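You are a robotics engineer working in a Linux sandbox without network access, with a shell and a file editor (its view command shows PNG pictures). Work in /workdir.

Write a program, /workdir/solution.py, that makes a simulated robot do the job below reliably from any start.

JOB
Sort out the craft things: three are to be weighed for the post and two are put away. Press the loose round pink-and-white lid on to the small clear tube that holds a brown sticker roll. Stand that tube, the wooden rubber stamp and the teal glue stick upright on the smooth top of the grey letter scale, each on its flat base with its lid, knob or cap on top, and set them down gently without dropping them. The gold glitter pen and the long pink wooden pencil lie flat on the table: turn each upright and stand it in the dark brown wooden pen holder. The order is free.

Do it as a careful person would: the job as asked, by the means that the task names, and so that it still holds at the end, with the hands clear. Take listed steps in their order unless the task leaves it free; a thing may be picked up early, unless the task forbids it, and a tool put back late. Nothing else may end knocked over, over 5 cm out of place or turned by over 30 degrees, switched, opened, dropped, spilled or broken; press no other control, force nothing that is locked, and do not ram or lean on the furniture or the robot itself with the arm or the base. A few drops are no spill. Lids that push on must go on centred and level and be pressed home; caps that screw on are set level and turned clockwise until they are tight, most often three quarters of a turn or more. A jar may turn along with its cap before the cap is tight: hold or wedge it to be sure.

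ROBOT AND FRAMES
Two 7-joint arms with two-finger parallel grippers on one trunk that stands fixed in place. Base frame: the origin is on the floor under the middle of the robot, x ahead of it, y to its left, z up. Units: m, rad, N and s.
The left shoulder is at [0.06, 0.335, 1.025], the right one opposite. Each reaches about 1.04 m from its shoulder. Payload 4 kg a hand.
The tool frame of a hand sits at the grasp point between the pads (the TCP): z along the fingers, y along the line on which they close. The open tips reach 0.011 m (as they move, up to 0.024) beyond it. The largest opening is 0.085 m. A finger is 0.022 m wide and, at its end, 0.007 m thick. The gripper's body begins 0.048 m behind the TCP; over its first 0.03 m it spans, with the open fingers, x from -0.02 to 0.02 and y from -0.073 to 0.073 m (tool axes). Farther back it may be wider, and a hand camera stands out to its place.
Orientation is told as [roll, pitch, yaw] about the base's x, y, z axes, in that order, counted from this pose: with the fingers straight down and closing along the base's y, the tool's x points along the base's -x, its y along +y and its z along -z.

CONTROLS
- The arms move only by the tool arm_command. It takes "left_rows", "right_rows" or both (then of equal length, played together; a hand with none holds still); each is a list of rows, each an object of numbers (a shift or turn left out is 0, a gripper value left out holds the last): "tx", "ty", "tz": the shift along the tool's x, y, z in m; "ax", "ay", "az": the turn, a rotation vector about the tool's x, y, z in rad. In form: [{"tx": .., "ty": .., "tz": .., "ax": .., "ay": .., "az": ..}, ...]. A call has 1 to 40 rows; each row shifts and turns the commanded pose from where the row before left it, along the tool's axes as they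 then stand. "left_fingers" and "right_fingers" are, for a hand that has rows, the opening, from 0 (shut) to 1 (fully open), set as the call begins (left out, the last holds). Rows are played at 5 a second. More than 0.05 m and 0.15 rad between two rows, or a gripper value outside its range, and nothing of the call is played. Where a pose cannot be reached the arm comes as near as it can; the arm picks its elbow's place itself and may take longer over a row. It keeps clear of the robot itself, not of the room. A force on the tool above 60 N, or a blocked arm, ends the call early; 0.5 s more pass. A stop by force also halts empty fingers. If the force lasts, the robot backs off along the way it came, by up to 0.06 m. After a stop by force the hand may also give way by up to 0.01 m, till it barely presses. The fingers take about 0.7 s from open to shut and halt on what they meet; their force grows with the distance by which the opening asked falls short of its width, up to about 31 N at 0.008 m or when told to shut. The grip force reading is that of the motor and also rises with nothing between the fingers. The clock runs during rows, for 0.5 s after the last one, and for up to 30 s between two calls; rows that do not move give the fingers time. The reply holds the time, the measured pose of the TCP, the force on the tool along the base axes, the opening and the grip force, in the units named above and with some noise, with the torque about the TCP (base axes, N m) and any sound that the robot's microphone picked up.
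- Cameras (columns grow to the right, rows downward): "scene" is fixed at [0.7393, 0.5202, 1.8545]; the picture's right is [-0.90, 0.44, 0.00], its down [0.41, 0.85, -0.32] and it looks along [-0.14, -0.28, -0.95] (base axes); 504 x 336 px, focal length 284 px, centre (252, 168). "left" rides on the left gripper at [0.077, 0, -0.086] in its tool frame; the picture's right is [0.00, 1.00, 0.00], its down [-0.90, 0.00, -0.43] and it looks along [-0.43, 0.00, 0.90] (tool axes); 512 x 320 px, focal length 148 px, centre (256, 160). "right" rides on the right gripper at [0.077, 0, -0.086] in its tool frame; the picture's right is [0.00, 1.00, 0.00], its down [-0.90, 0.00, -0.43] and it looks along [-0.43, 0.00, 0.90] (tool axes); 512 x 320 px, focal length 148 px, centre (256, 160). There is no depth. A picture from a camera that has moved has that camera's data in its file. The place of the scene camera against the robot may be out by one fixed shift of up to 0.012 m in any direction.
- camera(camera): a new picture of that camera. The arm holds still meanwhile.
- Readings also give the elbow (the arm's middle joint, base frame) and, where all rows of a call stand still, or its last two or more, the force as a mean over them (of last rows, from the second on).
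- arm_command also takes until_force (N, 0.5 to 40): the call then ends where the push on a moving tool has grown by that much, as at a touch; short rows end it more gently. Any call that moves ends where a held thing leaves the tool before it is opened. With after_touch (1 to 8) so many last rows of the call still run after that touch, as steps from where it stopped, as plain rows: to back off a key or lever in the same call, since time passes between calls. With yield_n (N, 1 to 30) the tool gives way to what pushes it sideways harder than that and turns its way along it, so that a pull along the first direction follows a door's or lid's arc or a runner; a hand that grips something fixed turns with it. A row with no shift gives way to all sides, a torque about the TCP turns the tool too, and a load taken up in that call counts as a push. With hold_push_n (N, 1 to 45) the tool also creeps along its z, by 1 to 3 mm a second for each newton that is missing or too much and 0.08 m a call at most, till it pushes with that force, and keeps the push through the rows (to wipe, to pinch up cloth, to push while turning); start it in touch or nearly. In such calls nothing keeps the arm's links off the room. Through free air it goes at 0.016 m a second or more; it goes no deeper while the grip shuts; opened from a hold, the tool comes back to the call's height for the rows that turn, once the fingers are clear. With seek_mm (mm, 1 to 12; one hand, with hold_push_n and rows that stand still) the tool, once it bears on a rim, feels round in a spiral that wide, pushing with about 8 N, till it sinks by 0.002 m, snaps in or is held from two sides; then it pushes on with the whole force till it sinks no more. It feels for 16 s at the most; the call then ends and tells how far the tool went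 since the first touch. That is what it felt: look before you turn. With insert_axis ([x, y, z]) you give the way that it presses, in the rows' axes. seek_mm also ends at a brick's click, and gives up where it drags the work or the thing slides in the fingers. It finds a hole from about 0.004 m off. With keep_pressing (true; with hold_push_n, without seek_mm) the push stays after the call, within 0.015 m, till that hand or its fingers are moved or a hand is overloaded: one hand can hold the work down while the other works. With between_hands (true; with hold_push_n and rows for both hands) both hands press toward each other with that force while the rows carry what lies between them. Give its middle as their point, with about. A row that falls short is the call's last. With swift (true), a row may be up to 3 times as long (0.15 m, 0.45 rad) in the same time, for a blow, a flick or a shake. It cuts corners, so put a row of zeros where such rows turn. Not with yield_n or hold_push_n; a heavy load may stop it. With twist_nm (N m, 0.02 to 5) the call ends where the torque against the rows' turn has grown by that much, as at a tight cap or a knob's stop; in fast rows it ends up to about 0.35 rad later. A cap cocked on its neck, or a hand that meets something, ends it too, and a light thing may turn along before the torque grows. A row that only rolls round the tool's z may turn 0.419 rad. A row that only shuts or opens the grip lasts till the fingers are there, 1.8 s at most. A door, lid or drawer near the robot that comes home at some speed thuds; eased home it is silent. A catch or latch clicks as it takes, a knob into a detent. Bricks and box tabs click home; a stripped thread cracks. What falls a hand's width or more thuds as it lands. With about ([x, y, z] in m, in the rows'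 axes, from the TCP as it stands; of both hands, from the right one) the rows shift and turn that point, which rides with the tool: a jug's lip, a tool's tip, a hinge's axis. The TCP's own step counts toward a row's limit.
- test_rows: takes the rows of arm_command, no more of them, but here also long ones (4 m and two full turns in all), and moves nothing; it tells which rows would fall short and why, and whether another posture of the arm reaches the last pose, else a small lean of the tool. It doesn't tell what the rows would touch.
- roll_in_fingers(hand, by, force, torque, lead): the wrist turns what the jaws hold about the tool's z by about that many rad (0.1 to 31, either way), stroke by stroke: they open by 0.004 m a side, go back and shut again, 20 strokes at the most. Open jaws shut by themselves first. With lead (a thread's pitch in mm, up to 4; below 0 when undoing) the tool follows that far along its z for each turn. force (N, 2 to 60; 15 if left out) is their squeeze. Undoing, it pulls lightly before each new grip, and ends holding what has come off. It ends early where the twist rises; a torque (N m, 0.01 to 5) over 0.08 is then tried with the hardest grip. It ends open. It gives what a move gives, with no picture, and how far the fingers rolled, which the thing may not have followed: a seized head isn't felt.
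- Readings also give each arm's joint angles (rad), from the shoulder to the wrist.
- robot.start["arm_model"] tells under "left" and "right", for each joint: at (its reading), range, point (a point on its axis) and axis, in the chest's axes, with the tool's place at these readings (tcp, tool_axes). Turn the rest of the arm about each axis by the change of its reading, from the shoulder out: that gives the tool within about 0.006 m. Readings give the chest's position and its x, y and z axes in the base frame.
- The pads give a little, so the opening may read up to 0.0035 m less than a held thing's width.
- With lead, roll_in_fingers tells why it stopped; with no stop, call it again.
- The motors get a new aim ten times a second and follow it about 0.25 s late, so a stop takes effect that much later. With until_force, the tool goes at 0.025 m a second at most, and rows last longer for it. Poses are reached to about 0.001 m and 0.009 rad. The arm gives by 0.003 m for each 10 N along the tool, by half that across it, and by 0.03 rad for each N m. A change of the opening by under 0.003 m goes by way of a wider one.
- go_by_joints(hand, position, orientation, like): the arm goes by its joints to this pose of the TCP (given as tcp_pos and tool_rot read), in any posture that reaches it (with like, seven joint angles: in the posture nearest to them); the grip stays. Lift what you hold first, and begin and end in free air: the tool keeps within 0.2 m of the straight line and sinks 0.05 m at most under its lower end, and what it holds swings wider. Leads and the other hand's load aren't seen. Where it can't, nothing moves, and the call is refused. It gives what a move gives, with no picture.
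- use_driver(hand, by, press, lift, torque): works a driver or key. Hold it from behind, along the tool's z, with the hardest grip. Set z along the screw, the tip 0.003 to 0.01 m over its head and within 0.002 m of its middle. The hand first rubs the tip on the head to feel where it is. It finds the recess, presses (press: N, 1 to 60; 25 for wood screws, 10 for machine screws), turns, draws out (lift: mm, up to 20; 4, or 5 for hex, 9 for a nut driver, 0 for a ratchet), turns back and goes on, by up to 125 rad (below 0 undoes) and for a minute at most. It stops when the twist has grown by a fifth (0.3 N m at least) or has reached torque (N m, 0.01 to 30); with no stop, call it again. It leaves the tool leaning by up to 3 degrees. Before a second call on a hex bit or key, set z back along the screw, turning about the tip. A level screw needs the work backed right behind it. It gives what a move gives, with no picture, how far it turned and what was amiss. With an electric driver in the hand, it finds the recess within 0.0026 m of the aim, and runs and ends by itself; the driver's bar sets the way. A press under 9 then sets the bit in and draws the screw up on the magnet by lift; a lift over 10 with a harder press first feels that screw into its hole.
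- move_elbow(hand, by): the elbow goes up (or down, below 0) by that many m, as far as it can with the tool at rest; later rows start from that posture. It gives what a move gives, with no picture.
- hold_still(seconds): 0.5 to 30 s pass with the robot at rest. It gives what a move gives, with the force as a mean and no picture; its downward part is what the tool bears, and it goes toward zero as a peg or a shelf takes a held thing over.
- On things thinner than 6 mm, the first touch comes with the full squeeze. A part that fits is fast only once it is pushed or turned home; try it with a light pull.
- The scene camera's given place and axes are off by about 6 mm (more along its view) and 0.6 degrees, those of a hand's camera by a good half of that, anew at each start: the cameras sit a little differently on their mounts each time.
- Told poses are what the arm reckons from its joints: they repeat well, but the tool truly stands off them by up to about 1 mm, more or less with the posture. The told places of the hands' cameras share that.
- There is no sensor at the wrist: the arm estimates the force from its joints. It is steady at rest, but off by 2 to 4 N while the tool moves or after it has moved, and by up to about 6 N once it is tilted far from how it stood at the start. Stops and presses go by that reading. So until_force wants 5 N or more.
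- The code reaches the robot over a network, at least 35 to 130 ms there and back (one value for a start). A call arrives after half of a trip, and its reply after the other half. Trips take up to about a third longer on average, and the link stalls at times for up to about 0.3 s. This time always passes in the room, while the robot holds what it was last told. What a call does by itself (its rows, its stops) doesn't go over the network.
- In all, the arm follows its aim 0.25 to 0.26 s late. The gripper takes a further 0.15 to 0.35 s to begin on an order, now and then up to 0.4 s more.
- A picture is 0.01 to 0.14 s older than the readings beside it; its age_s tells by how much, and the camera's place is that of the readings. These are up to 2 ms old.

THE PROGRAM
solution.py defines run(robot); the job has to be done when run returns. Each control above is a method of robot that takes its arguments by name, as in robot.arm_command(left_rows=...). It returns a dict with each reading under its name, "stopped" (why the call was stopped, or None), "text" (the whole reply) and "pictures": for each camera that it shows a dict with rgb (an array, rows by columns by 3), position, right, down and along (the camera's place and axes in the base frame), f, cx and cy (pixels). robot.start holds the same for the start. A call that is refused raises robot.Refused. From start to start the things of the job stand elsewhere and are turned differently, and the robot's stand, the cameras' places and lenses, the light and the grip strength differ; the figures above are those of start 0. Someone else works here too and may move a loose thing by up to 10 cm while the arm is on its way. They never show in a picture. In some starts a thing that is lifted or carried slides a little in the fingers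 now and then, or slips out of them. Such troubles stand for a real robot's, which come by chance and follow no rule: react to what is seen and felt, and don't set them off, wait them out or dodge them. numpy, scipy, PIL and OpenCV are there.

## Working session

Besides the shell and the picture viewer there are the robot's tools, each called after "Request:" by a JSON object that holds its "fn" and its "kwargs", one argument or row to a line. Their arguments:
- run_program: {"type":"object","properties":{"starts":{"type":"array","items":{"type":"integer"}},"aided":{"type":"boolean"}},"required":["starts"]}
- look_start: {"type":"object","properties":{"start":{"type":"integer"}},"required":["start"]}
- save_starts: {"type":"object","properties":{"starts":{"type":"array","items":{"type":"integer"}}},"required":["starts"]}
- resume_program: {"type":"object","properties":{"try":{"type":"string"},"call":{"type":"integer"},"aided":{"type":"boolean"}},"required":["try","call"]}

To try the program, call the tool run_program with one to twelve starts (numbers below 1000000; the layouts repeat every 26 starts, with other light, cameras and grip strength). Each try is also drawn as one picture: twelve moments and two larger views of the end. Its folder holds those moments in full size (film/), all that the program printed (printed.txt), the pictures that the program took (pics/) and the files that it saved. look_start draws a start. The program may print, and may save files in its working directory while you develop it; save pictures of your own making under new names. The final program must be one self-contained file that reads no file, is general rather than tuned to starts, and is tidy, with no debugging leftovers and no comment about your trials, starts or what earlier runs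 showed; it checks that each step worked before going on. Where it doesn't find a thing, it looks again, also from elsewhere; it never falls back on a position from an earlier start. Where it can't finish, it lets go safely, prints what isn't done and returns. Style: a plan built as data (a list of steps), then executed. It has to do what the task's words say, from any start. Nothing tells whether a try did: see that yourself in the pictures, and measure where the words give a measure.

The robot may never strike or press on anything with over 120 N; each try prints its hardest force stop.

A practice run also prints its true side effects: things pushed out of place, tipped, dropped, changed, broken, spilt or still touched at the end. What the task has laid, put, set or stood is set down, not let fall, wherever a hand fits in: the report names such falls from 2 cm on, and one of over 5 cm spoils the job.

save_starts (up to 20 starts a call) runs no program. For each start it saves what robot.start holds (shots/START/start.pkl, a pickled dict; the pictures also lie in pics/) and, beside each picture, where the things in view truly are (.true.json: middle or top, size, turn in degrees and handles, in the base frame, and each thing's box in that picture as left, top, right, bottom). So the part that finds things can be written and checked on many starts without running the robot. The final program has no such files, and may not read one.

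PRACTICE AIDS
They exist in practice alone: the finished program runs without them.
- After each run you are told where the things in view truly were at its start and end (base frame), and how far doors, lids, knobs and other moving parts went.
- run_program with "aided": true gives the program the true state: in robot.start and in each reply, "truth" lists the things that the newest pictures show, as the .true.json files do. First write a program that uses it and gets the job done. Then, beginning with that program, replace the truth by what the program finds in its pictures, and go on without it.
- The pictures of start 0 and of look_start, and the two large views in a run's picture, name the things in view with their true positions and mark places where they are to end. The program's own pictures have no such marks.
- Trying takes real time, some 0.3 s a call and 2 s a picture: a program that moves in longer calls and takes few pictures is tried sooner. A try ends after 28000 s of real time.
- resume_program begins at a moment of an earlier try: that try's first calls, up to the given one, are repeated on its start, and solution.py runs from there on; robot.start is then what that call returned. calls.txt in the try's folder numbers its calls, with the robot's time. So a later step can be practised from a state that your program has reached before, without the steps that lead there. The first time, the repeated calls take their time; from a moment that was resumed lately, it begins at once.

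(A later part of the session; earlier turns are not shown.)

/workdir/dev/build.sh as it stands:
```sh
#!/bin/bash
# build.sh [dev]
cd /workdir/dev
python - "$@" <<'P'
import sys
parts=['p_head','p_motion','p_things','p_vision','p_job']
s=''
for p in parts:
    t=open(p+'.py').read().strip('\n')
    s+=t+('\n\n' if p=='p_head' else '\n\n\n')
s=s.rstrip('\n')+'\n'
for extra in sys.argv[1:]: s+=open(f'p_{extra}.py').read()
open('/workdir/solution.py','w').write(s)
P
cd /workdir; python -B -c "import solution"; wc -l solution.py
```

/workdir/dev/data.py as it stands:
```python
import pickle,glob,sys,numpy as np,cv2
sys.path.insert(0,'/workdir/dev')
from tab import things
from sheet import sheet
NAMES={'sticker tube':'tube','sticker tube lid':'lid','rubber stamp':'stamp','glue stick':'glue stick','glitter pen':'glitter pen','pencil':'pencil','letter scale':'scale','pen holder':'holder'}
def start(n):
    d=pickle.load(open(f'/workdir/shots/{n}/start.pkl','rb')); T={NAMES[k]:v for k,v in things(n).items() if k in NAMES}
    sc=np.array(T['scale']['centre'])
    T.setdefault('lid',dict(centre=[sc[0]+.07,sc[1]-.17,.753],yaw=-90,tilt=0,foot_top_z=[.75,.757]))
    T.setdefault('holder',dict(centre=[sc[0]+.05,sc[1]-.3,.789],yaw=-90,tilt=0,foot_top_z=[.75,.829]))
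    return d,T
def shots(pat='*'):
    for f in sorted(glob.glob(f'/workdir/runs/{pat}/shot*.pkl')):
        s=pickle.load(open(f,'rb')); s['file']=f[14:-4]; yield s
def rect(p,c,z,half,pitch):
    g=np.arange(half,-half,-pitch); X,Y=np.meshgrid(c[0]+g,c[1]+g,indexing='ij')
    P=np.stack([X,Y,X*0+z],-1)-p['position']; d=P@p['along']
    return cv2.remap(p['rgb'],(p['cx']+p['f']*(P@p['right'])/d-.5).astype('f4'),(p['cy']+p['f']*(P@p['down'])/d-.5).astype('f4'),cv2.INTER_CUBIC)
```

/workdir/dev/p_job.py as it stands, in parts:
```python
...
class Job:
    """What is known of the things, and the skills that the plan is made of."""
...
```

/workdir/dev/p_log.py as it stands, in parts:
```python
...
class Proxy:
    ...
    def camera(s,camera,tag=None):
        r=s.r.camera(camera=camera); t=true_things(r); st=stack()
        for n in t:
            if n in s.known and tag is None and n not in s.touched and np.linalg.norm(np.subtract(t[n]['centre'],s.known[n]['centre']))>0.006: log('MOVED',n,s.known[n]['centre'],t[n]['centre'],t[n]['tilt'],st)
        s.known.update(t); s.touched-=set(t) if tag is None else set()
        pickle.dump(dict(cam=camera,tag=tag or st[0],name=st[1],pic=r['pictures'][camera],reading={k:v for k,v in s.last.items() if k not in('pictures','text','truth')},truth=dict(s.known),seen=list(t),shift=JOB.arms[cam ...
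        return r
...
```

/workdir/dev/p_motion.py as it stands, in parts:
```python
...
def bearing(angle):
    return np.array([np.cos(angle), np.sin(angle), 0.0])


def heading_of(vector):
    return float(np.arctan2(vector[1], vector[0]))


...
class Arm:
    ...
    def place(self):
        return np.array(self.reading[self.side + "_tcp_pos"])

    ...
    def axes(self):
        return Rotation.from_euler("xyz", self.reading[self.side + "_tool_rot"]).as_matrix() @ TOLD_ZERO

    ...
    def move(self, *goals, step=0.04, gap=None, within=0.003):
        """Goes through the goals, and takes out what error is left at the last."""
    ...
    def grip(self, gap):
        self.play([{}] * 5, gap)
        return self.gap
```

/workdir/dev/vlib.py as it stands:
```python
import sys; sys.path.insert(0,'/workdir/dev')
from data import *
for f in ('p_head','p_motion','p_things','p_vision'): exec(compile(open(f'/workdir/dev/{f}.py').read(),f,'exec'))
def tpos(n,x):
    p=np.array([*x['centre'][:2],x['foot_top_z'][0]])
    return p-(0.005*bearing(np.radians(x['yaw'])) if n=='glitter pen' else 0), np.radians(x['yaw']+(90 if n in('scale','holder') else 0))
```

```bash
cd /workdir/dev; cat p_vision.py; cat p_log.py; cat p_exp.py
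```

```text
# ---------------------------------------------------------------- pictures

# Mixes of the red, green and blue channels.
BRIGHT, RED, WARM, COPPER = (1 / 3, 1 / 3, 1 / 3), (1.0, 0.0, 0.0), (1.0, 0.0, -1.0), (1.0, -1.0, 0.0)
TEAL, WOOD, BROWN = (-1.0, 0.6, 0.4), (1.4, 0.0, -0.6), (2.0, -0.7, -0.7)
MOUNT = np.array([[0.0, 1.0, 0.0], [-np.cos(CAMERA_LEAN), 0.0, -np.sin(CAMERA_LEAN)],
                  [-np.sin(CAMERA_LEAN), 0.0, np.cos(CAMERA_LEAN)]])    # a hand camera's axes on the tool


def grid(xs, ys, z):
    x, y = np.meshgrid(xs, ys, indexing="ij")
    return np.c_[x.ravel(), y.ravel(), np.full(x.size, z)]


def mean_seen(values, least=0.5):
    """The mean over the last axis of what is in view; zero where too little is."""
    seen = np.isfinite(values)
    return np.where(seen, values, 0).sum(-1) / np.maximum(seen.sum(-1), 1) * (seen.mean(-1) >= least)


def between(value, low, high, soft):
    """One within the bounds, falling to zero at this distance outside them."""
    return np.clip(1 + np.minimum(value - low, high - value) / soft, 0, 1)


class View:
    """A picture that is read at points of the room. Colours are logarithms, the table's being zero."""

    def __init__(self, picture, shift=(0, 0, 0), gap=None):
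        self.axes = np.array([picture[key] for key in ("right", "down", "along")], float)
        self.origin = np.array(picture["position"]) + np.array(shift) @ self.axes
        self.focal, self.centre = picture["f"], np.array([picture["cx"], picture["cy"]]) - 0.5
        lens = np.array([[self.focal, 0, self.centre[0]], [0, self.focal, self.centre[1]], [0, 0, 1]])
        self.projection = lens @ self.axes @ np.c_[np.eye(3), -self.origin]
        self.colour = np.log(np.asarray(picture["rgb"], np.float32) + 10)
        if gap is not None:
            self.hide_hand(gap, np.array(shift))
        spots = self.read(grid(np.arange(0.56, 0.79, 0.008), np.arange(-0.55, 0.7, 0.008), TABLE))
        spots = spots[np.isfinite(spots[:, 0])]
        if len(spots) > 20:
            darker = spots[np.argsort(spots.sum(1))][len(spots) // 6:len(spots) * 3 // 5]
            self.colour -= np.median(darker - darker.mean(1, keepdims=True), axis=0) + darker.mean()

    def hide_hand(self, gap, shift):
        tip, half = tip_reach(gap), gap / 2
        parts = [[(x, y, z) for x in (-0.03, 0.032) for y in (-0.04, 0.04) for z in (-0.062, -0.08)]]
        for side in (-1, 1):
            parts.append([(x, side * (half + y), tip - back) for x in (-0.012, 0.012)
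                          for y, back in ((-0.001, -0.001), (0.009, -0.001), (-0.001, 0.04), (0.018, 0.04))])
            parts.append([(x, side * y, z) for x in (-0.02, 0.02) for y, z in (
                (half + 0.003, tip - 0.036), (half + 0.034, tip - 0.04), (0.066, -0.07), (0.006, -0.076))])
        mask = np.zeros(self.colour.shape[:2], np.uint8)
        for part in parts:
            local = (np.array(part) - CAMERA_AT) @ MOUNT.T - shift
            corners = self.centre + self.focal * local[:, :2] / np.maximum(local[:, 2:], 0.01)
            cv2.fillConvexPoly(mask, cv2.convexHull(np.round(corners).astype(np.int32)), 1)
        self.colour[cv2.dilate(mask, np.ones((3, 3))) > 0] = np.nan

    def pixel_size(self, point):
        return abs((point - self.origin) @ self.axes[2]) / self.focal

    def read(self, points, mix=None):
        """The colour at the points, or a mix of its channels; NaN where they are out of view."""
        count = points.size // 3
        padded = np.zeros((count // 1024 + 1, 1024, 3), np.float32)
        padded.reshape(-1, 3)[:count] = points.reshape(-1, 3)
        pixels = cv2.perspectiveTransform(padded, self.projection)
        values = cv2.remap(self.colour, pixels, None, cv2.INTER_LINEAR, borderValue=(np.nan,) * 3)
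        values = values.reshape(-1, 3)[:count]
        return values.reshape(points.shape) if mix is None else (values @ np.float32(mix)).reshape(points.shape[:-1])

    def edges(self, points, normals, mix, reach):
        """How far along each normal the mix falls most steeply, and how steeply."""
        steps = np.linspace(-reach, reach, 25)
        width = 0.7 * self.pixel_size(points.mean(0))
        line = points[:, None] + steps[:, None] * normals[:, None]
        inner, outer = (np.exp(self.read(line + way * width * normals[:, None], mix)) for way in (-1, 1))
        fall = np.nan_to_num(inner - outer)
        strength = fall.max(1)
        near = np.abs(steps - steps[fall.argmax(1)][:, None]) <= 2 * width
        weight = np.maximum(fall - 0.5 * strength[:, None], 0) * near + 1e-9
        return weight @ steps / weight.sum(1), strength * np.isfinite(inner - outer).all(1)


# ---------------------------------------------------------------- what things look like

def circle(radius, z, count=16, sign=1):
    """An outline: rows of a point and its outward normal."""
    normals = np.array([bearing(angle) for angle in np.arange(count) * 2 * np.pi / count])
    return np.c_[radius * normals + z * UP, sign * normals]


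def disc(radius, z):
    return np.r_[circle(0.4 * radius, z, 4), circle(radius, z, 10)][:, :3]


def sides(half_x, half_y, z, counts, corner=0.0, sign=1):
    """The outline of a rectangle, with so many points on its sides along x and along y."""
    rows = []
    for way in (-1, 1):
        rows += [(x, way * half_y, z, 0, sign * way, 0) for x in np.linspace(corner - half_x, half_x - corner, counts[0])]
        rows += [(way * half_x, y, z, sign * way, 0, 0) for y in np.linspace(corner - half_y, half_y - corner, counts[1])]
    return np.array(rows)


@dataclass
class Look:
    """A thing as seen from above: an outline within which a mix of colours is higher, and its tint."""
    outline: np.ndarray
    mix: tuple
    contrast: float
    inside: float           # how far within the outline its colour is read
    patch: np.ndarray       # points at which the tint is read
    tint: tuple             # bounds on brightness, red over green, green over blue
    yaws: tuple = (0.0,)
    room: float = 0.04      # at this distance there is mostly bare table


def half_turn(count):
    return tuple(np.arange(count) * np.pi / count)


LOOKS = {
    "scale": Look(sides(0.11, 0.085, 0.018, (13, 11), 0.025), BRIGHT, 0.4, 0.008,
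                  grid(np.linspace(-0.05, 0.09, 4), np.linspace(-0.06, 0.06, 4), 0.018),
                  ((0.4, 3), (-0.12, 0.08), (-0.1, 0.1)), tuple(np.linspace(-0.8, 0.8, 21)), 0.15),
    "holder": Look(np.r_[sides(0.019, 0.039, 0.079, (4, 9), 0.004), sides(0.016, 0.036, 0.079, (4, 9), 0.004, -1)],
                   BROWN, 0.2, 0.0015, sides(0.0175, 0.0375, 0.079, (3, 7), 0.004)[:, :3],
                   ((-0.3, 0.5), (0.13, 0.45), (0.06, 0.3)), tuple(np.linspace(-0.8, 0.8, 13)), 0.07),
    "tube": Look(np.r_[circle(0.0138, 0.05, 20), circle(0.0082, 0.05, 8, -1)], BRIGHT, 0.35, 0.0028,
                 disc(0.011, 0.05), ((0.6, 3), (-0.1, 0.06), (-0.1, 0.08))),
    "lid": Look(circle(0.0158, 0.007, 24), RED, 0.6, 0.003, disc(0.011, 0.007), ((0.4, 3), (0.12, 0.4), (0.05, 0.26))),
    "closed tube": Look(circle(0.0158, 0.059, 24), RED, 0.4, 0.003, disc(0.011, 0.059), ((0.2, 3), (0.12, 0.4), (0.05, 0.26))),
    "stamp": Look(sides(0.031, 0.015, 0.02, (8, 4), 0.003), WOOD, 0.5, 0.004,
                  np.r_[disc(0.008, 0.064), grid((-0.025, -0.02, 0.02, 0.025), (-0.008, 0.008), 0.02)],
                  ((0.3, 3), (0.1, 0.4), (0.22, 0.6)), half_turn(18), 0.055),
    "glue stick": Look(circle(0.012, 0.088), TEAL, 0.3, 0.004, disc(0.006, 0.09), ((-0.3, 3), (-1.5, -0.25), (-0.2, 0.2))),
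    "glitter pen": Look(sides(0.055, 0.005, 0.006, (14, 0)), RED, 0.4, 0.004, grid(np.linspace(-0.05, 0.05, 14), [0], 0.008),
                        ((0.3, 3), (0.0, 0.33), (0.1, 0.5)), half_turn(60)),
    "pencil": Look(sides(0.088, 0.0036, 0.004, (20, 0)), RED, 0.4, 0.0036, grid(np.linspace(-0.07, 0.07, 14), [0], 0.006),
                   ((0.4, 3), (-0.15, 0.6), (-0.05, 0.3)), half_turn(90)),
}


def placed(places, yaw, points):
    """Points of a thing, for each of several places of it."""
    return places[:, None] + points @ turn(yaw * UP).T


def tint_of(view, look, places, yaw):
    red, green, blue = mean_seen(np.moveaxis(view.read(placed(places, yaw, look.patch)), -1, 0), 0.4)
    return (red + green + blue) / 3, red - green, green - blue


def tint_match(view, look, places, yaw):
    return np.prod([between(value, *bounds, soft) for value, bounds, soft
                    in zip(tint_of(view, look, places, yaw), look.tint, (0.4, 0.1, 0.12))], axis=0)


def outline_match(view, look, places, yaw):
    """The share of the outline that shows at each of the places."""
    points, normals = look.outline[:, :3], look.outline[:, 3:]
    outside = max(0.003, 1.5 * view.pixel_size(places.mean(0)))
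    step = (view.read(placed(places, yaw, points - look.inside * normals), look.mix)
            - view.read(placed(places, yaw, points + outside * normals), look.mix))
    return mean_seen(np.clip(step / look.contrast, -0.5, 1) + 0.02 * step, 0.4)


def is_table(colours):
    red, green, blue = np.moveaxis(colours, -1, 0)
    return (green < 0.6) & (np.abs(red - green) < 0.12) & (np.abs(green - blue) < 0.12)


def on_bare_table(view, look, places):
    around = view.read(placed(places, 0, circle(look.room, 0, 20)[:, :3]))
    return mean_seen(np.where(np.isfinite(around[..., 0]), is_table(around), np.nan), 0.25) > 0.25


def rough_matches(view, look, places, yaws, count=4):
    """The best separate matches among the places, as (place, yaw)."""
    scores, turned = np.zeros(len(places)), np.zeros(len(places))
    for yaw in yaws:
        match = tint_match(view, look, places, yaw)
        rows = np.flatnonzero(match > 0.3)
        if len(rows):
            match = outline_match(view, look, places[rows], yaw) * (0.5 + 0.5 * match[rows])
            better = match > scores[rows]
            scores[rows[better]], turned[rows[better]] = match[better], yaw
    for _ in range(count):
        best = scores.argmax()
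        if scores[best] > 0.25:
            yield places[best], turned[best]
        scores = scores * (np.linalg.norm(places - places[best], axis=1) > look.room)


def snap_to_edges(view, look, place, yaw):
    """Shifts and turns an outline till it lies on the edges in the picture."""
    pixel = view.pixel_size(place + look.outline[0, 2] * UP)
    for reach in (max(look.inside, 0.003, 1.5 * pixel), 1.5 * pixel, 1.2 * pixel):
        points, normals = (look.outline[:, k:k + 3] @ turn(yaw * UP).T for k in (0, 3))
        offsets, strength = view.edges(place + points, normals, look.mix, reach + 0.001)
        trust = np.minimum(strength / (np.percentile(strength, 60) + 1e-6), 1).clip(0)
        effect = np.c_[normals[:, :2], np.cross(points, normals)[:, 2] / look.room, np.ones(len(points))]
        change = np.zeros(4)
        for _ in range(5):
            weight = trust / (1 + ((offsets - effect @ change) / (0.6 * pixel)) ** 2)
            change = np.linalg.solve(effect.T * weight @ effect + 0.02 * np.eye(4), effect.T * weight @ offsets)
        place, yaw = place + [*change[:2], 0], yaw + change[2] / look.room
    return place, yaw


def ridge(view, points, across):
    """How plainly a rod stands out at the points from what lies to both sides: 0 to 1, NaN if unclear."""
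    middle = np.mean([view.read(points + share * across) for share in (-0.15, 0, 0.15)], axis=0)
    beside = view.read(np.stack([points - across, points + across]))
    step, bare = middle - beside, is_table(beside)
    shows = np.where(bare, np.maximum(step @ WARM / 0.25, step @ BRIGHT / 0.5), np.linalg.norm(step, axis=-1) / 0.5)
    shows = np.clip(shows.min(0), 0, 1)
    return np.where(bare.all(0) | (shows > 0.6), shows, np.nan)


def fit_rod(view, name, place, yaw):
    """Finds the ends of a rod along its line; gives how well its length fits, its place and yaw."""
    length, width = RODS[name]
    steps = np.arange(-0.2, 0.2, 0.001)
    line = place + width / 2 * UP + steps[:, None] * bearing(yaw)
    shows = ridge(view, line, (width / 2 + max(0.003, 1.5 * view.pixel_size(place))) * bearing(yaw + np.pi / 2))
    middles = steps[np.abs(steps) < 0.06]
    spans = {rod: np.abs(steps - middles[:, None]) < RODS[rod][0] / 2 for rod in RODS}
    gain = spans[name] @ np.nan_to_num(shows - 0.35) - np.abs(middles)
    middle = middles[gain > gain.max() - 0.3].mean()
    support = {rod: np.max(spans[rod] @ (np.nan_to_num(shows) - 0.8)) for rod in RODS}

    def stretch(values, start, end):
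        return np.array([mean_seen(values[(start < way * (steps - middle)) & (way * (steps - middle) < end)], 0.2)
                         for way in (-1, 1)])

    covered = mean_seen(shows[np.abs(steps - middle) < length / 2], 0.3)
    overrun = stretch(shows, length / 2 + 0.004, length / 2 + 0.02).min()
    place = place + middle * bearing(yaw)
    if name == "glitter pen":       # its x axis points away from the copper clip
        copper = view.read(line + 0.002 * UP, COPPER)
        clip = stretch(copper, 0.028, 0.053) + stretch(copper, 0.027, 0.037) - stretch(copper, 0.009, 0.019)
        yaw += np.pi * (clip[1] > clip[0])
    likelier = max(RODS, key=support.get) == name
    return covered ** 2 * min(1.5 - overrun, 1) * (1 if likelier else 0.55), place, yaw


def matches(view, name, near, radius, yaws=None):
    """Places of a thing within the radius, on the level of near, as (score, thing), the best first."""
    look = LOOKS[name]
    pitch = np.clip(view.pixel_size(near), 0.002, 0.003) * (2 if name == "scale" else 1)
    steps = np.arange(-radius, radius + pitch / 2, pitch)
    places = near + grid(steps, steps, 0)
    places = places[(np.linalg.norm(places - near, axis=1) <= radius) & (0.4 < places[:, 0]) & (places[:, 0] < 0.98)]
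    if radius > 0.03 and len(places):
        if name != "holder":
            places = places[view.read(places + look.patch[0, 2] * UP, look.mix) > 0.1]
        places = places[on_bare_table(view, look, places)] if len(places) else places
    found = []
    for place, yaw in rough_matches(view, look, places, yaws or look.yaws) if len(places) else ():
        place, yaw = snap_to_edges(view, look, place, yaw)
        fit = 1.0
        if name in RODS:
            fit, place, yaw = fit_rod(view, name, place, yaw)
            place, yaw = snap_to_edges(view, look, place, yaw)
        score = fit * outline_match(view, look, place[None], yaw) * tint_match(view, look, place[None], yaw)
        found.append((float(score[0]), Thing(name, place, yaw)))
    return sorted(found, key=lambda item: -item[0])


def best_match(view, name, near, radius, least, yaws=None, others=()):
    """The thing where it matches best, if it matches well enough where no other thing stands."""
    for score, thing in matches(view, name, near, radius, yaws):
        if score > least and all(other.distance(thing.place[None])[0] > 0.002 for other in others):
            return thing
    return None


def top_shows(view, thing):
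    """Whether the colour of an upright thing's top shows where it should."""
    steps = np.arange(-0.008, 0.009, 0.002)
    return tint_match(view, LOOKS[thing.name], thing.place + grid(steps, steps, 0), thing.yaw).max() > 0.7


def free_half(view, holder):
    """The half of the holder, as the sign of its y, that is dark and so empty."""
    def brightness(half):
        points = grid(np.linspace(-0.012, 0.012, 12), half * np.linspace(0.005, 0.032, 14), HOLDER_RIM - TABLE)
        return mean_seen(view.read(placed(holder.place[None], holder.yaw, points)[0], BRIGHT))
    return min((1, -1), key=brightness)


def warm_area(view, holder, half):
    """How much gold and pink sticks out over the holder's near wall, in square metres."""
    points = grid(np.arange(-0.06, -0.023, 0.001), half * np.arange(-0.04, 0.07, 0.001), HOLDER_RIM - TABLE)
    return 1e-6 * np.sum(view.read(placed(holder.place[None], holder.yaw, points), WARM) > 0.2)


# DEV LOGGING
import pickle, sys, time
NAMES={'sticker tube':'tube','sticker tube lid':'lid','rubber stamp':'stamp','glue stick':'glue stick','glitter pen':'glitter pen','pencil':'pencil','letter scale':'scale','pen holder':'holder','book charm pen':'charm'}
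def true_things(r):
    t=r.get('truth') or []; t=t['things'] if isinstance(t,dict) else t
    return {NAMES[x['name']]:x for x in t if 'centre' in x and x['name'] in NAMES}
def tplace(n,x): return np.array([*x['centre'][:2],x['foot_top_z'][0]])-(0.005*bearing(np.radians(x['yaw'])) if n=='glitter pen' else 0)
class Proxy:
    def __init__(s,robot): s.r=robot; s.start=robot.start; s.Refused=robot.Refused; s.known=true_things(robot.start); s.n=0; s.t=0; s.last={}
    def __getattr__(s,k): return getattr(s.r,k)
    def arm_command(s,**k):
        r=s.r.arm_command(**k); s.t=r['time_s']; s.last=r
        h=[l for l in r['text'].splitlines() if l.startswith('heard')]
        if h: log('HEARD',h,stack())
        if r['stopped'] and 'until_force' not in k: log('STOPPED',r['stopped'],stack())
        return r
    def camera(s,camera,tag=None):
        r=s.r.camera(camera=camera); t=true_things(r); st=stack()
        for n in t:
            if n in s.known and tag is None and n not in s.touched and np.linalg.norm(np.subtract(t[n]['centre'],s.known[n]['centre']))>0.006: log('MOVED',n,s.known[n]['centre'],t[n]['centre'],t[n]['tilt'],st)
        s.known.update(t); s.touched-=set(t) if tag is None else set()
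        pickle.dump(dict(cam=camera,tag=tag or st[0],name=st[1],pic=r['pictures'][camera],reading={k:v for k,v in s.last.items() if k not in('pictures','text','truth')},truth=dict(s.known),seen=list(t),shift=JOB.arms[camera].camera_shift if camera!='scene' else None),open(f'shot{s.n:03d}.pkl','wb')); s.n+=1
        return r
    touched=set()
def stack():
    f=sys._getframe(2); out=[]; name=None
    while f:
        if f.f_code.co_name in('locate','pick','stow','weigh','close_tube','calibrate','sketch','leads','on_scale','recover','let_go','touch','grip','park'):
            out.append(f.f_code.co_name); name=name or f.f_locals.get('name')
        f=f.f_back
    return '<'.join(out[:2]),name
def log(*a): print(f'{PROXY.t:6.1f} #{PROXY.n}',*a)
def wrapm(n,after=None,before=None):
    f=getattr(Job,n)
    def g(self,*a,**k):
        if before: before(self,*a)
        r=f(self,*a,**k)
        if after: after(self,r,*a)
        return r
    setattr(Job,n,g)
def _loc(j,r,name,*a):
    n='tube' if name=='closed tube' else name; x=PROXY.known.get(n)
    if x:
        e=(r[1].place-tplace(n,x))[:2]*1000; dy=np.degrees(wrap(r[1].yaw-np.radians(x['yaw']+(90 if n in('scale','holder') else 0))))
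        if n!='glitter pen': dy=(dy+90)%180-90
        if n in('lid','tube','glue stick'): dy=0
        log('BADLOC' if (np.linalg.norm(e)>3.5 and r[0].camera_shift.any()) or abs(dy)>4 else 'loc',name,r[0].side,e.round(1),round(dy,1))
def _inhand(j,tag):
    arm,name,*_=j.taken_from; n='tube' if name=='closed tube' else name
    PROXY.touched|={n,'lid'} if n=='tube' else {n}
    if not PROXY.known: return
    x=true_things(PROXY.camera(arm.side,tag)).get(n)
    if not x: return log('unseen',name,tag,arm.gap)
    v=((np.array(x['centre'])-arm.place)@arm.axes*1000).round(1)
    if tag=='gripped': j.v=v
    extra=('off tube',(np.subtract(x['centre'],PROXY.known['tube']['centre'])*1000).round()) if n=='lid' else ()
    log('SLID' if np.linalg.norm(v-j.v)>3.2 else 'held',name,tag,'gap',arm.gap,v,x['centre'],'tilt',x['tilt'],*extra)
wrapm('locate',_loc)
wrapm('pick',lambda j,r,*a:_inhand(j,'gripped'))
wrapm('check_grip',before=lambda j:_inhand(j,'check'))
wrapm('let_go',before=lambda j,*a:j.taken_from[1]=='lid' and _inhand(j,'pressed'))
wrapm('calibrate',lambda j,r,side:log('shift',side,(j.arms[side].camera_shift*1000).round(1)))
wrapm('sketch',lambda j,r:log('sketch',[n for n in LOOSE+('scale','holder') if n not in j.things or n in PROXY.known and np.linalg.norm(j.things[n].place-tplace(n,PROXY.known[n]))>0.035]))
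PREPARE=[s._replace(skill=getattr(Job,s.skill.__name__)) for s in PREPARE]
_init=Job.__init__
def init(self,robot):
    global JOB; JOB=self; _init(self,robot)
Job.__init__=init
_ww=warm_area
def warm_area(*a):
    r=_ww(*a); K=PROXY.known; h=np.array(K['holder']['centre']) if K else 0
    log('warm',round(r*1e6),[(n[:3],((K[n]['centre']-h)*1000).round().astype(int).tolist()) for n in ('glitter pen','pencil','charm') if n in K and K[n]['centre'][2]>0.79]); return r
_run=run
def run(robot):
    global PROXY
    sys.stdout=open('out.txt','w',buffering=1); PROXY=Proxy(robot); _run(PROXY)


import pickle, sys
def run(robot):
    sys.stdout=open('out.txt','w',buffering=1)
    job=Job(robot); R,L=job.arms['right'],job.arms['left']
    H=np.array([0.68,-0.25,0.0]); n=[0]
    def snap(tag,cam='right'):
        r=robot.camera(camera=cam); t=r['truth']; t=t['things'] if isinstance(t,dict) else t
        pickle.dump(r['pictures'][cam],open(f'e{n[0]:02d}.pkl','wb')); n[0]+=1
        print(tag,r.get('time_s'),((R.place-H)*1000).round(),R.gap,[(x['name'][:5],((np.array(x['centre'])-H)*1000).round().tolist(),x['yaw'],x['tilt']) for x in t if 'yaw' in x and 'centre' in x and x['name'] in('glitter pen','book charm pen')])
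    snap('start')
    for i in range(3): robot.hold_still(seconds=1); snap('wait')
    robot.hold_still(seconds=10); snap('wait')
    R.shift(-0.04*R.axes[:,2]); snap('back')
    robot.hold_still(seconds=10); snap('wait')
```

```bash
cd /workdir/dev; cat rep.sh; cat t24.py; python t24.py 017; ls ../runs | tail -20; cat ../runs/017_start33/calls.txt | sed -n 55,110p
```

```text
#!/bin/bash
for d in /workdir/runs/$1_*; do echo "== $(basename $d): warm $(grep warm $d/out.txt | awk '{printf "%d ",$4}') $(grep warm $d/out.txt | tail -1 | cut -d[ -f2- | tr -d "'()") lid $(grep 'lid pressed' $d/out.txt | sed 's/.*off tube//' | tr '\n' ' ')"; grep -v -E " (loc|held|warm|shift) |sketch \[\]|heard: snap|The job is done" $d/out.txt | cut -c1-170 | head -${2:-14}; done
from vlib import *
import os
for d in sorted(glob.glob(f'/workdir/runs/{sys.argv[1]}_*')):
    out=[]
    for s in shots(os.path.basename(d)):
        c=s['truth'].get('charm')
        if c and (not out or c['yaw']!=out[-1][1]): out.append((int(s['file'][-3:]),c['yaw']))
    print(d[-7:],out)
start31 [(0, -160.0), (23, -159.0), (31, -156.0)]
start32 [(0, -160.0), (31, -159.0)]
start33 [(0, -160.0), (23, -158.0), (31, -111.0), (34, -115.0), (35, -113.0), (36, -114.0), (37, -113.0)]
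start34 [(0, -160.0), (23, -159.0), (31, -111.0), (34, -114.0), (35, -113.0)]
start35 [(0, -160.0), (33, -159.0), (62, -158.0)]
start36 [(0, -160.0), (23, -159.0), (34, -157.0)]
start37 [(0, -160.0), (44, -158.0), (52, -112.0), (55, -114.0), (56, -113.0)]
start38 [(0, -160.0), (23, -159.0)]
012_start28
012_start29
012_start30
013_start21
014_start21
015_start21
016_start19
016_start21
016_start25
016_start27
016_start29
016_start30
017_start31
017_start32
017_start33
017_start34
017_start35
017_start36
017_start37
017_start38
55 114.2 s camera
56 116.2 s arm_command
57 117.8 s arm_command
58 121.2 s arm_command
59 124.0 s arm_command
60 124.0 s camera
61 125.1 s arm_command
62 125.2 s camera
63 129.1 s arm_command
64 132.2 s arm_command
65 132.3 s camera
66 135.3 s arm_command
67 135.4 s camera
68 136.6 s arm_command
69 137.4 s arm_command
70 139.6 s arm_command
71 139.7 s camera
72 141.1 s arm_command
73 141.2 s camera
74 149.9 s arm_command
75 151.3 s arm_command
76 151.4 s camera
77 153.8 s arm_command
78 154.6 s arm_command
79 162.0 s arm_command
80 162.1 s camera
81 164.5 s arm_command
82 165.9 s arm_command
83 166.7 s arm_command
84 168.9 s arm_command
85 174.5 s arm_command
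86 178.4 s arm_command
87 178.5 s camera
88 180.4 s arm_command
89 180.5 s camera
90 182.1 s arm_command
91 182.2 s camera
92 184.6 s arm_command
93 184.7 s camera
94 185.9 s arm_command
95 186.7 s arm_command
96 188.9 s arm_command
97 189.0 s camera
98 190.3 s arm_command
99 190.4 s camera
100 192.4 s arm_command
101 192.4 s camera
102 193.5 s arm_command
103 194.4 s arm_command
104 198.6 s arm_command
105 198.7 s camera
106 201.1 s arm_command
107 202.0 s arm_command
108 202.8 s arm_command
109 204.2 s arm_command
110 206.0 s arm_command
```

```bash
cd /workdir/dev; cat ../runs/017_start33/out.txt | head -40; cat > p_exp.py <<'E'


import pickle, sys
def run(robot):
    sys.stdout=open('out.txt','w',buffering=1)
    job=Job(robot); R,L=job.arms['right'],job.arms['left']
    A=min((R,L),key=lambda a:a.place[2])
    n=[0]; H=[None]
    def snap(tag,cam=None):
        cam=cam or 'scene'
        r=robot.camera(camera=cam); t=r['truth']; t=t['things'] if isinstance(t,dict) else t
        T={x['name']:x for x in t if 'centre' in x and 'yaw' in x}
        if H[0] is None: H[0]=np.array([*T['pen holder']['centre'][:2],0])
        print(tag,r.get('time_s'),((A.place-H[0])*1000).round(),A.gap,A.reading[A.side+'_wrist_force'],[(k[:8],((np.array(x['centre'])-H[0])*1000).round().tolist(),x['yaw'],x['tilt']) for k,x in T.items() if k in('glitter pen','book charm pen','pencil','pen holder')])
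    snap('start')
    A.grip(A.gap+0.01); snap('opened')
    robot.hold_still(seconds=3); snap('wait')
    ahead=bearing(heading_of(A.axes[:,2]))
    for i in range(4):
        A.move((A.place-0.015*ahead,A.axes),step=0.015); snap('back')
    robot.hold_still(seconds=5); snap('wait')
E
./build.sh exp
```

```text
  12.1 #1 sketch []
  23.4 #2 loc scale left [-1.5 -5.6] 0.1
  35.5 #5 shift left [-3.9 -2.8  0. ]
  44.1 #6 loc scale right [ 4.3 -0.4] -0.1
  54.2 #9 shift right [-0.2  2.6  0. ]
  59.0 #10 loc holder right [ 0.9 -0.8] -0.3
  59.0 #10 warm 0 [('cha', [8, -10, 39])]
  61.8 #11 loc glitter pen right [2.3 1.2] 0.2
  64.6 #12 loc lid right [ 1.  -0.8] 0
  66.1 #13 loc tube right [ 0.9 -0.8] 0
  73.3 #14 loc stamp left [ 1.5 -1.7] 0.4
  75.0 #15 loc glue stick left [ 1.1 -1.7] 0
  77.2 #16 loc pencil left [ 2.6 -0.6] 0.5
  84.7 #17 loc holder right [ 0.9 -1.1] -0.3
  84.7 #17 warm 0 [('cha', [8, -10, 39])]
  87.7 #18 loc glitter pen right [1.2 2. ] -0.4
  96.0 #20 held glitter pen gripped gap 0.0109 [-45.2   0.5  24. ] [0.567, -0.237, 0.756] tilt 2
  97.4 #21 held glitter pen check gap 0.0109 [-44.7  -0.4  23.3] [0.568, -0.236, 0.787] tilt 2
 105.2 #22 held glitter pen check gap 0.0109 [-44.9   0.   23.6] [0.7, -0.216, 0.977] tilt 100
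 114.1 #23 held glitter pen check gap 0.0109 [-44.9  -0.   23. ] [0.727, -0.224, 0.821] tilt 100
 124.0 #24 loc holder right [ 0.9 -0.7] 0.0
 124.0 #24 warm 365 [('gli', [-8, 29, 31]), ('cha', [8, -9, 39])]
 125.1 #25 loc holder right [ 1.3 -0.7] 0.7
 125.1 #25 warm 374 [('gli', [-8, 29, 31]), ('cha', [8, -9, 39])]
 132.2 #26 loc pencil left [ 2.2 -0.8] 0.5
 139.6 #28 held pencil gripped gap 0.0066 [-65.7  -1.3  28.4] [0.654, 0.439, 0.754] tilt 2
 141.1 #29 held pencil check gap 0.0066 [-65.9  -0.1  29.5] [0.655, 0.438, 0.783] tilt 2
 151.3 #30 held pencil check gap 0.0066 [-67.2  -0.1  28.2] [0.696, -0.226, 1.006] tilt 101
 162.0 #31 held pencil check gap 0.0066 [-66.5  -0.4  28. ] [0.724, -0.236, 0.849] tilt 101
 178.4 #31 MOVED charm [0.738, -0.259, 0.828] [0.735, -0.232, 0.817] 60 ('locate', 'holder')
 178.4 #32 loc holder right [ 0.4 -0.7] 1.4
 178.4 #32 warm 949 [('gli', [-8, 29, 31]), ('pen', [-18, 23, 56]), ('cha', [5, 18, 28])]
 180.4 #33 loc tube right [ 1.1 -1.2] 0
 182.1 #34 loc lid right [ 1.  -0.8] 0
 188.9 #36 held lid gripped gap 0.0339 [-1.4  0.6 20.8] [0.75, -0.122, 0.754] tilt 0 off tube [100.  -2. -22.]
 190.3 #37 held lid check gap 0.0339 [-0.6  0.5 21.8] [0.751, -0.121, 0.773] tilt 0 off tube [101.  -1.  -3.]
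 192.4 #38 held lid check gap 0.0339 [-1.   0.  21.1] [0.65, -0.122, 0.825] tilt 0 off tube [ 0. -2. 49.]
 198.6 #38 HEARD ['heard: snap'] ('touch<close_tube', None)
 198.6 #39 held lid pressed gap 0.0339 [-0.6  0.4 21.6] [0.652, -0.121, 0.805] tilt 0 off tube [ 0.  0. 29.]
 206.0 #40 loc scale right [ 1.3 -0.4] -0.1
1002 solution.py
```

Request:
{"fn": "resume_program", "kwargs": {
  "try": "017_start33",
  "call": 79,
  "aided": true
}}

```text
start 33: the program ran to its end; ended at 179 s after 16 calls; force stops 0; side effects: none; picture: runs/018_start33/film.png
truly, at the start (base frame, m): sticker tube middle [0.65, -0.12, 0.776], turned -90.0 degrees; rubber stamp middle [0.652, 0.229, 0.789], turned 170.0 degrees; letter scale pan top [0.698, 0.05, 0.768], turned -90.0 degrees; glue stick middle [0.571, 0.231, 0.798], turned -142.0 degrees; glitter pen middle [0.568, -0.237, 0.756], turned -137.0 degrees; pen holder top [0.73, -0.25, 0.753], turned -90.0 degrees; pencil middle [0.654, 0.439, 0.754], turned 34.0 degrees; sticker roll middle [0.65, -0.12, 0.776], turned -90.0 degrees; book charm pen middle [0.738, -0.26, 0.828], turned -160.0 degrees; gel pen middle [0.74, -0.283, 0.824], turned 170.0 degrees; pen holder middle [0.73, -0.25, 0.789], turned -90.0 degrees; letter scale tare button middle [0.594, -0.005, 0.769], slid to -0.0 (shut 0.0, open 0.002); sticker tube lid middle [0.75, -0.12, 0.753], turned -90.0 degrees; letter scale middle [0.68, 0.05, 0.759], turned -90.0 degrees
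truly, at the end (base frame, m): sticker tube middle [0.65, -0.12, 0.776], turned -90.0 degrees; rubber stamp middle [0.652, 0.229, 0.789], turned 170.0 degrees; letter scale pan top [0.698, 0.05, 0.768], turned -90.0 degrees; glue stick middle [0.571, 0.231, 0.798], turned -142.0 degrees; glitter pen middle [0.722, -0.221, 0.82], turned -24.0 degrees; pen holder top [0.73, -0.25, 0.753], turned -90.0 degrees; pencil middle [0.712, -0.227, 0.845], turned 154.0 degrees; book charm pen middle [0.738, -0.257, 0.828], turned -153.0 degrees; gel pen middle [0.74, -0.283, 0.824], turned 169.0 degrees; sticker roll middle [0.65, -0.12, 0.776], turned -90.0 degrees; pen holder middle [0.73, -0.25, 0.789], turned -90.0 degrees; sticker tube lid middle [0.75, -0.12, 0.753], turned -90.0 degrees; bear sticky note pack middle [0.876, -0.23, 0.752], turned -90.0 degrees; letter scale middle [0.68, 0.05, 0.759], turned -90.0 degrees; wrapped craft mat middle [0.881, -0.139, 0.751], turned -91.0 degrees; cat index tab pack middle [0.896, -0.307, 0.752], turned -89.0 degrees
truly, parts that move: letter scale tare button slides from 0 (shut) to 2 (open) mm: -0 at the start, -0 to -0 on the way, -0 at the end; stapler arm turns from 0 (shut) to 9 (open) degrees: -0 at the start, -0 to -0 on the way, -0 at the end; top pedestal drawer slides from 0 (shut) to 455 (open) mm: 0 at the start, 0 to 0 on the way, 0 at the end; print key slides from 0 (shut) to 2 (open) mm: -0 at the start, -0 to -0 on the way, -0 at the end
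```

```bash
cd /workdir; cat runs/018_start33/out.txt; ls runs/018_start33 runs/018_start33/pics
```

```text
start None [-37.  27. 913.] 0.0066 [-3.5, -1.4, 2.3] [('glitter ', [-8.0, 29.0, 820.0], -24.0, 107), ('pencil', [-6.0, 14.0, 849.0], 161.0, 101), ('book cha', [8.0, -9.0, 828.0], -158.0, 74), ('pen hold', [0.0, 0.0, 789.0], -90.0, 0)]
opened None [-37.  27. 913.] 0.0168 [-2.2, -2.1, -0.6] [('glitter ', [-8.0, 29.0, 820.0], -24.0, 107), ('pencil', [-18.0, 23.0, 845.0], 153.0, 111), ('book cha', [8.0, -9.0, 828.0], -158.0, 74), ('pen hold', [0.0, 0.0, 789.0], -90.0, 0)]
wait None [-37.  27. 913.] 0.0168 [-2.2, -2.1, -0.6] [('glitter ', [-8.0, 29.0, 820.0], -24.0, 107), ('pencil', [-18.0, 23.0, 845.0], 153.0, 111), ('book cha', [8.0, -9.0, 828.0], -157.0, 74), ('pen hold', [0.0, 0.0, 789.0], -90.0, 0)]
back None [-51.  33. 913.] 0.0168 [-1.6, -3.6, -2.6] [('glitter ', [-8.0, 29.0, 820.0], -24.0, 107), ('pencil', [-18.0, 23.0, 845.0], 154.0, 110), ('book cha', [8.0, -8.0, 827.0], -156.0, 74), ('pen hold', [0.0, 0.0, 789.0], -90.0, 0)]
back None [-64.  39. 914.] 0.0168 [-2.2, -2.1, -1.3] [('glitter ', [-8.0, 29.0, 820.0], -24.0, 107), ('pencil', [-18.0, 22.0, 845.0], 155.0, 110), ('book cha', [8.0, -7.0, 827.0], -154.0, 74), ('pen hold', [0.0, 0.0, 789.0], -90.0, 0)]
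back None [-78.  46. 912.] 0.0168 [-1.6, -2.4, -2.6] [('glitter ', [-8.0, 29.0, 820.0], -24.0, 107), ('pencil', [-18.0, 23.0, 845.0], 154.0, 110), ('book cha', [8.0, -7.0, 828.0], -153.0, 74), ('pen hold', [0.0, 0.0, 789.0], -90.0, 0)]
back None [-92.  51. 914.] 0.0168 [-2.9, -1.6, -1.0] [('glitter ', [-8.0, 29.0, 820.0], -24.0, 107), ('pencil', [-18.0, 23.0, 845.0], 154.0, 110), ('book cha', [8.0, -7.0, 828.0], -153.0, 74), ('pen hold', [0.0, 0.0, 789.0], -90.0, 0)]
wait None [-92.  51. 914.] 0.0168 [-2.9, -1.6, -1.0] [('glitter ', [-8.0, 29.0, 820.0], -24.0, 107), ('pencil', [-18.0, 23.0, 845.0], 154.0, 110), ('book cha', [8.0, -7.0, 828.0], -153.0, 74), ('pen hold', [0.0, 0.0, 789.0], -90.0, 0)]
runs/018_start33:
calls.txt
film
film.png
out.txt
pics
printed.txt
solution.py

runs/018_start33/pics:
101_scene.json
101_scene.png
103_scene.json
103_scene.png
105_scene.json
105_scene.png
108_scene.json
108_scene.png
110_scene.json
110_scene.png
112_scene.json
112_scene.png
114_scene.json
114_scene.png
116_scene.json
116_scene.png
```

```bash
cd /workdir/dev; cp p_job.py p_job.v2; cp p_vision.py p_vision.v2; cat ed.py; cat vlib.py; cat > t25.py <<'E'
from vlib import *
import os
from PIL import Image
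ims=[]
for run in sys.argv[1:]:
    S=[s for s in shots(run) if s['name']=='holder']
    for s in (S[0],S[-1]):
        rgb=s['pic']['rgb']; ims.append(cv2.resize(rgb[80:240,156:356],None,fx=2,fy=2,interpolation=cv2.INTER_CUBIC))
rows=[np.hstack(ims[i:i+4]) for i in range(0,len(ims),4)]
Image.fromarray(np.vstack(rows)).save('v.png')
E
python t25.py 017_start38 017_start35 012_start28 012_start29
```

```text
def sub(s,a,b):
    assert s.count(a)==1,(s.count(a),a)
    return s.replace(a,b)
def between(s,a,b,new):
    i=s.index(a); j=s.index(b,i) if b else len(s)
    return s[:i]+new+s[j:]
import sys; sys.path.insert(0,'/workdir/dev')
from data import *
for f in ('p_head','p_motion','p_things','p_vision'): exec(compile(open(f'/workdir/dev/{f}.py').read(),f,'exec'))
def tpos(n,x):
    p=np.array([*x['centre'][:2],x['foot_top_z'][0]])
    return p-(0.005*bearing(np.radians(x['yaw'])) if n=='glitter pen' else 0), np.radians(x['yaw']+(90 if n in('scale','holder') else 0))
```

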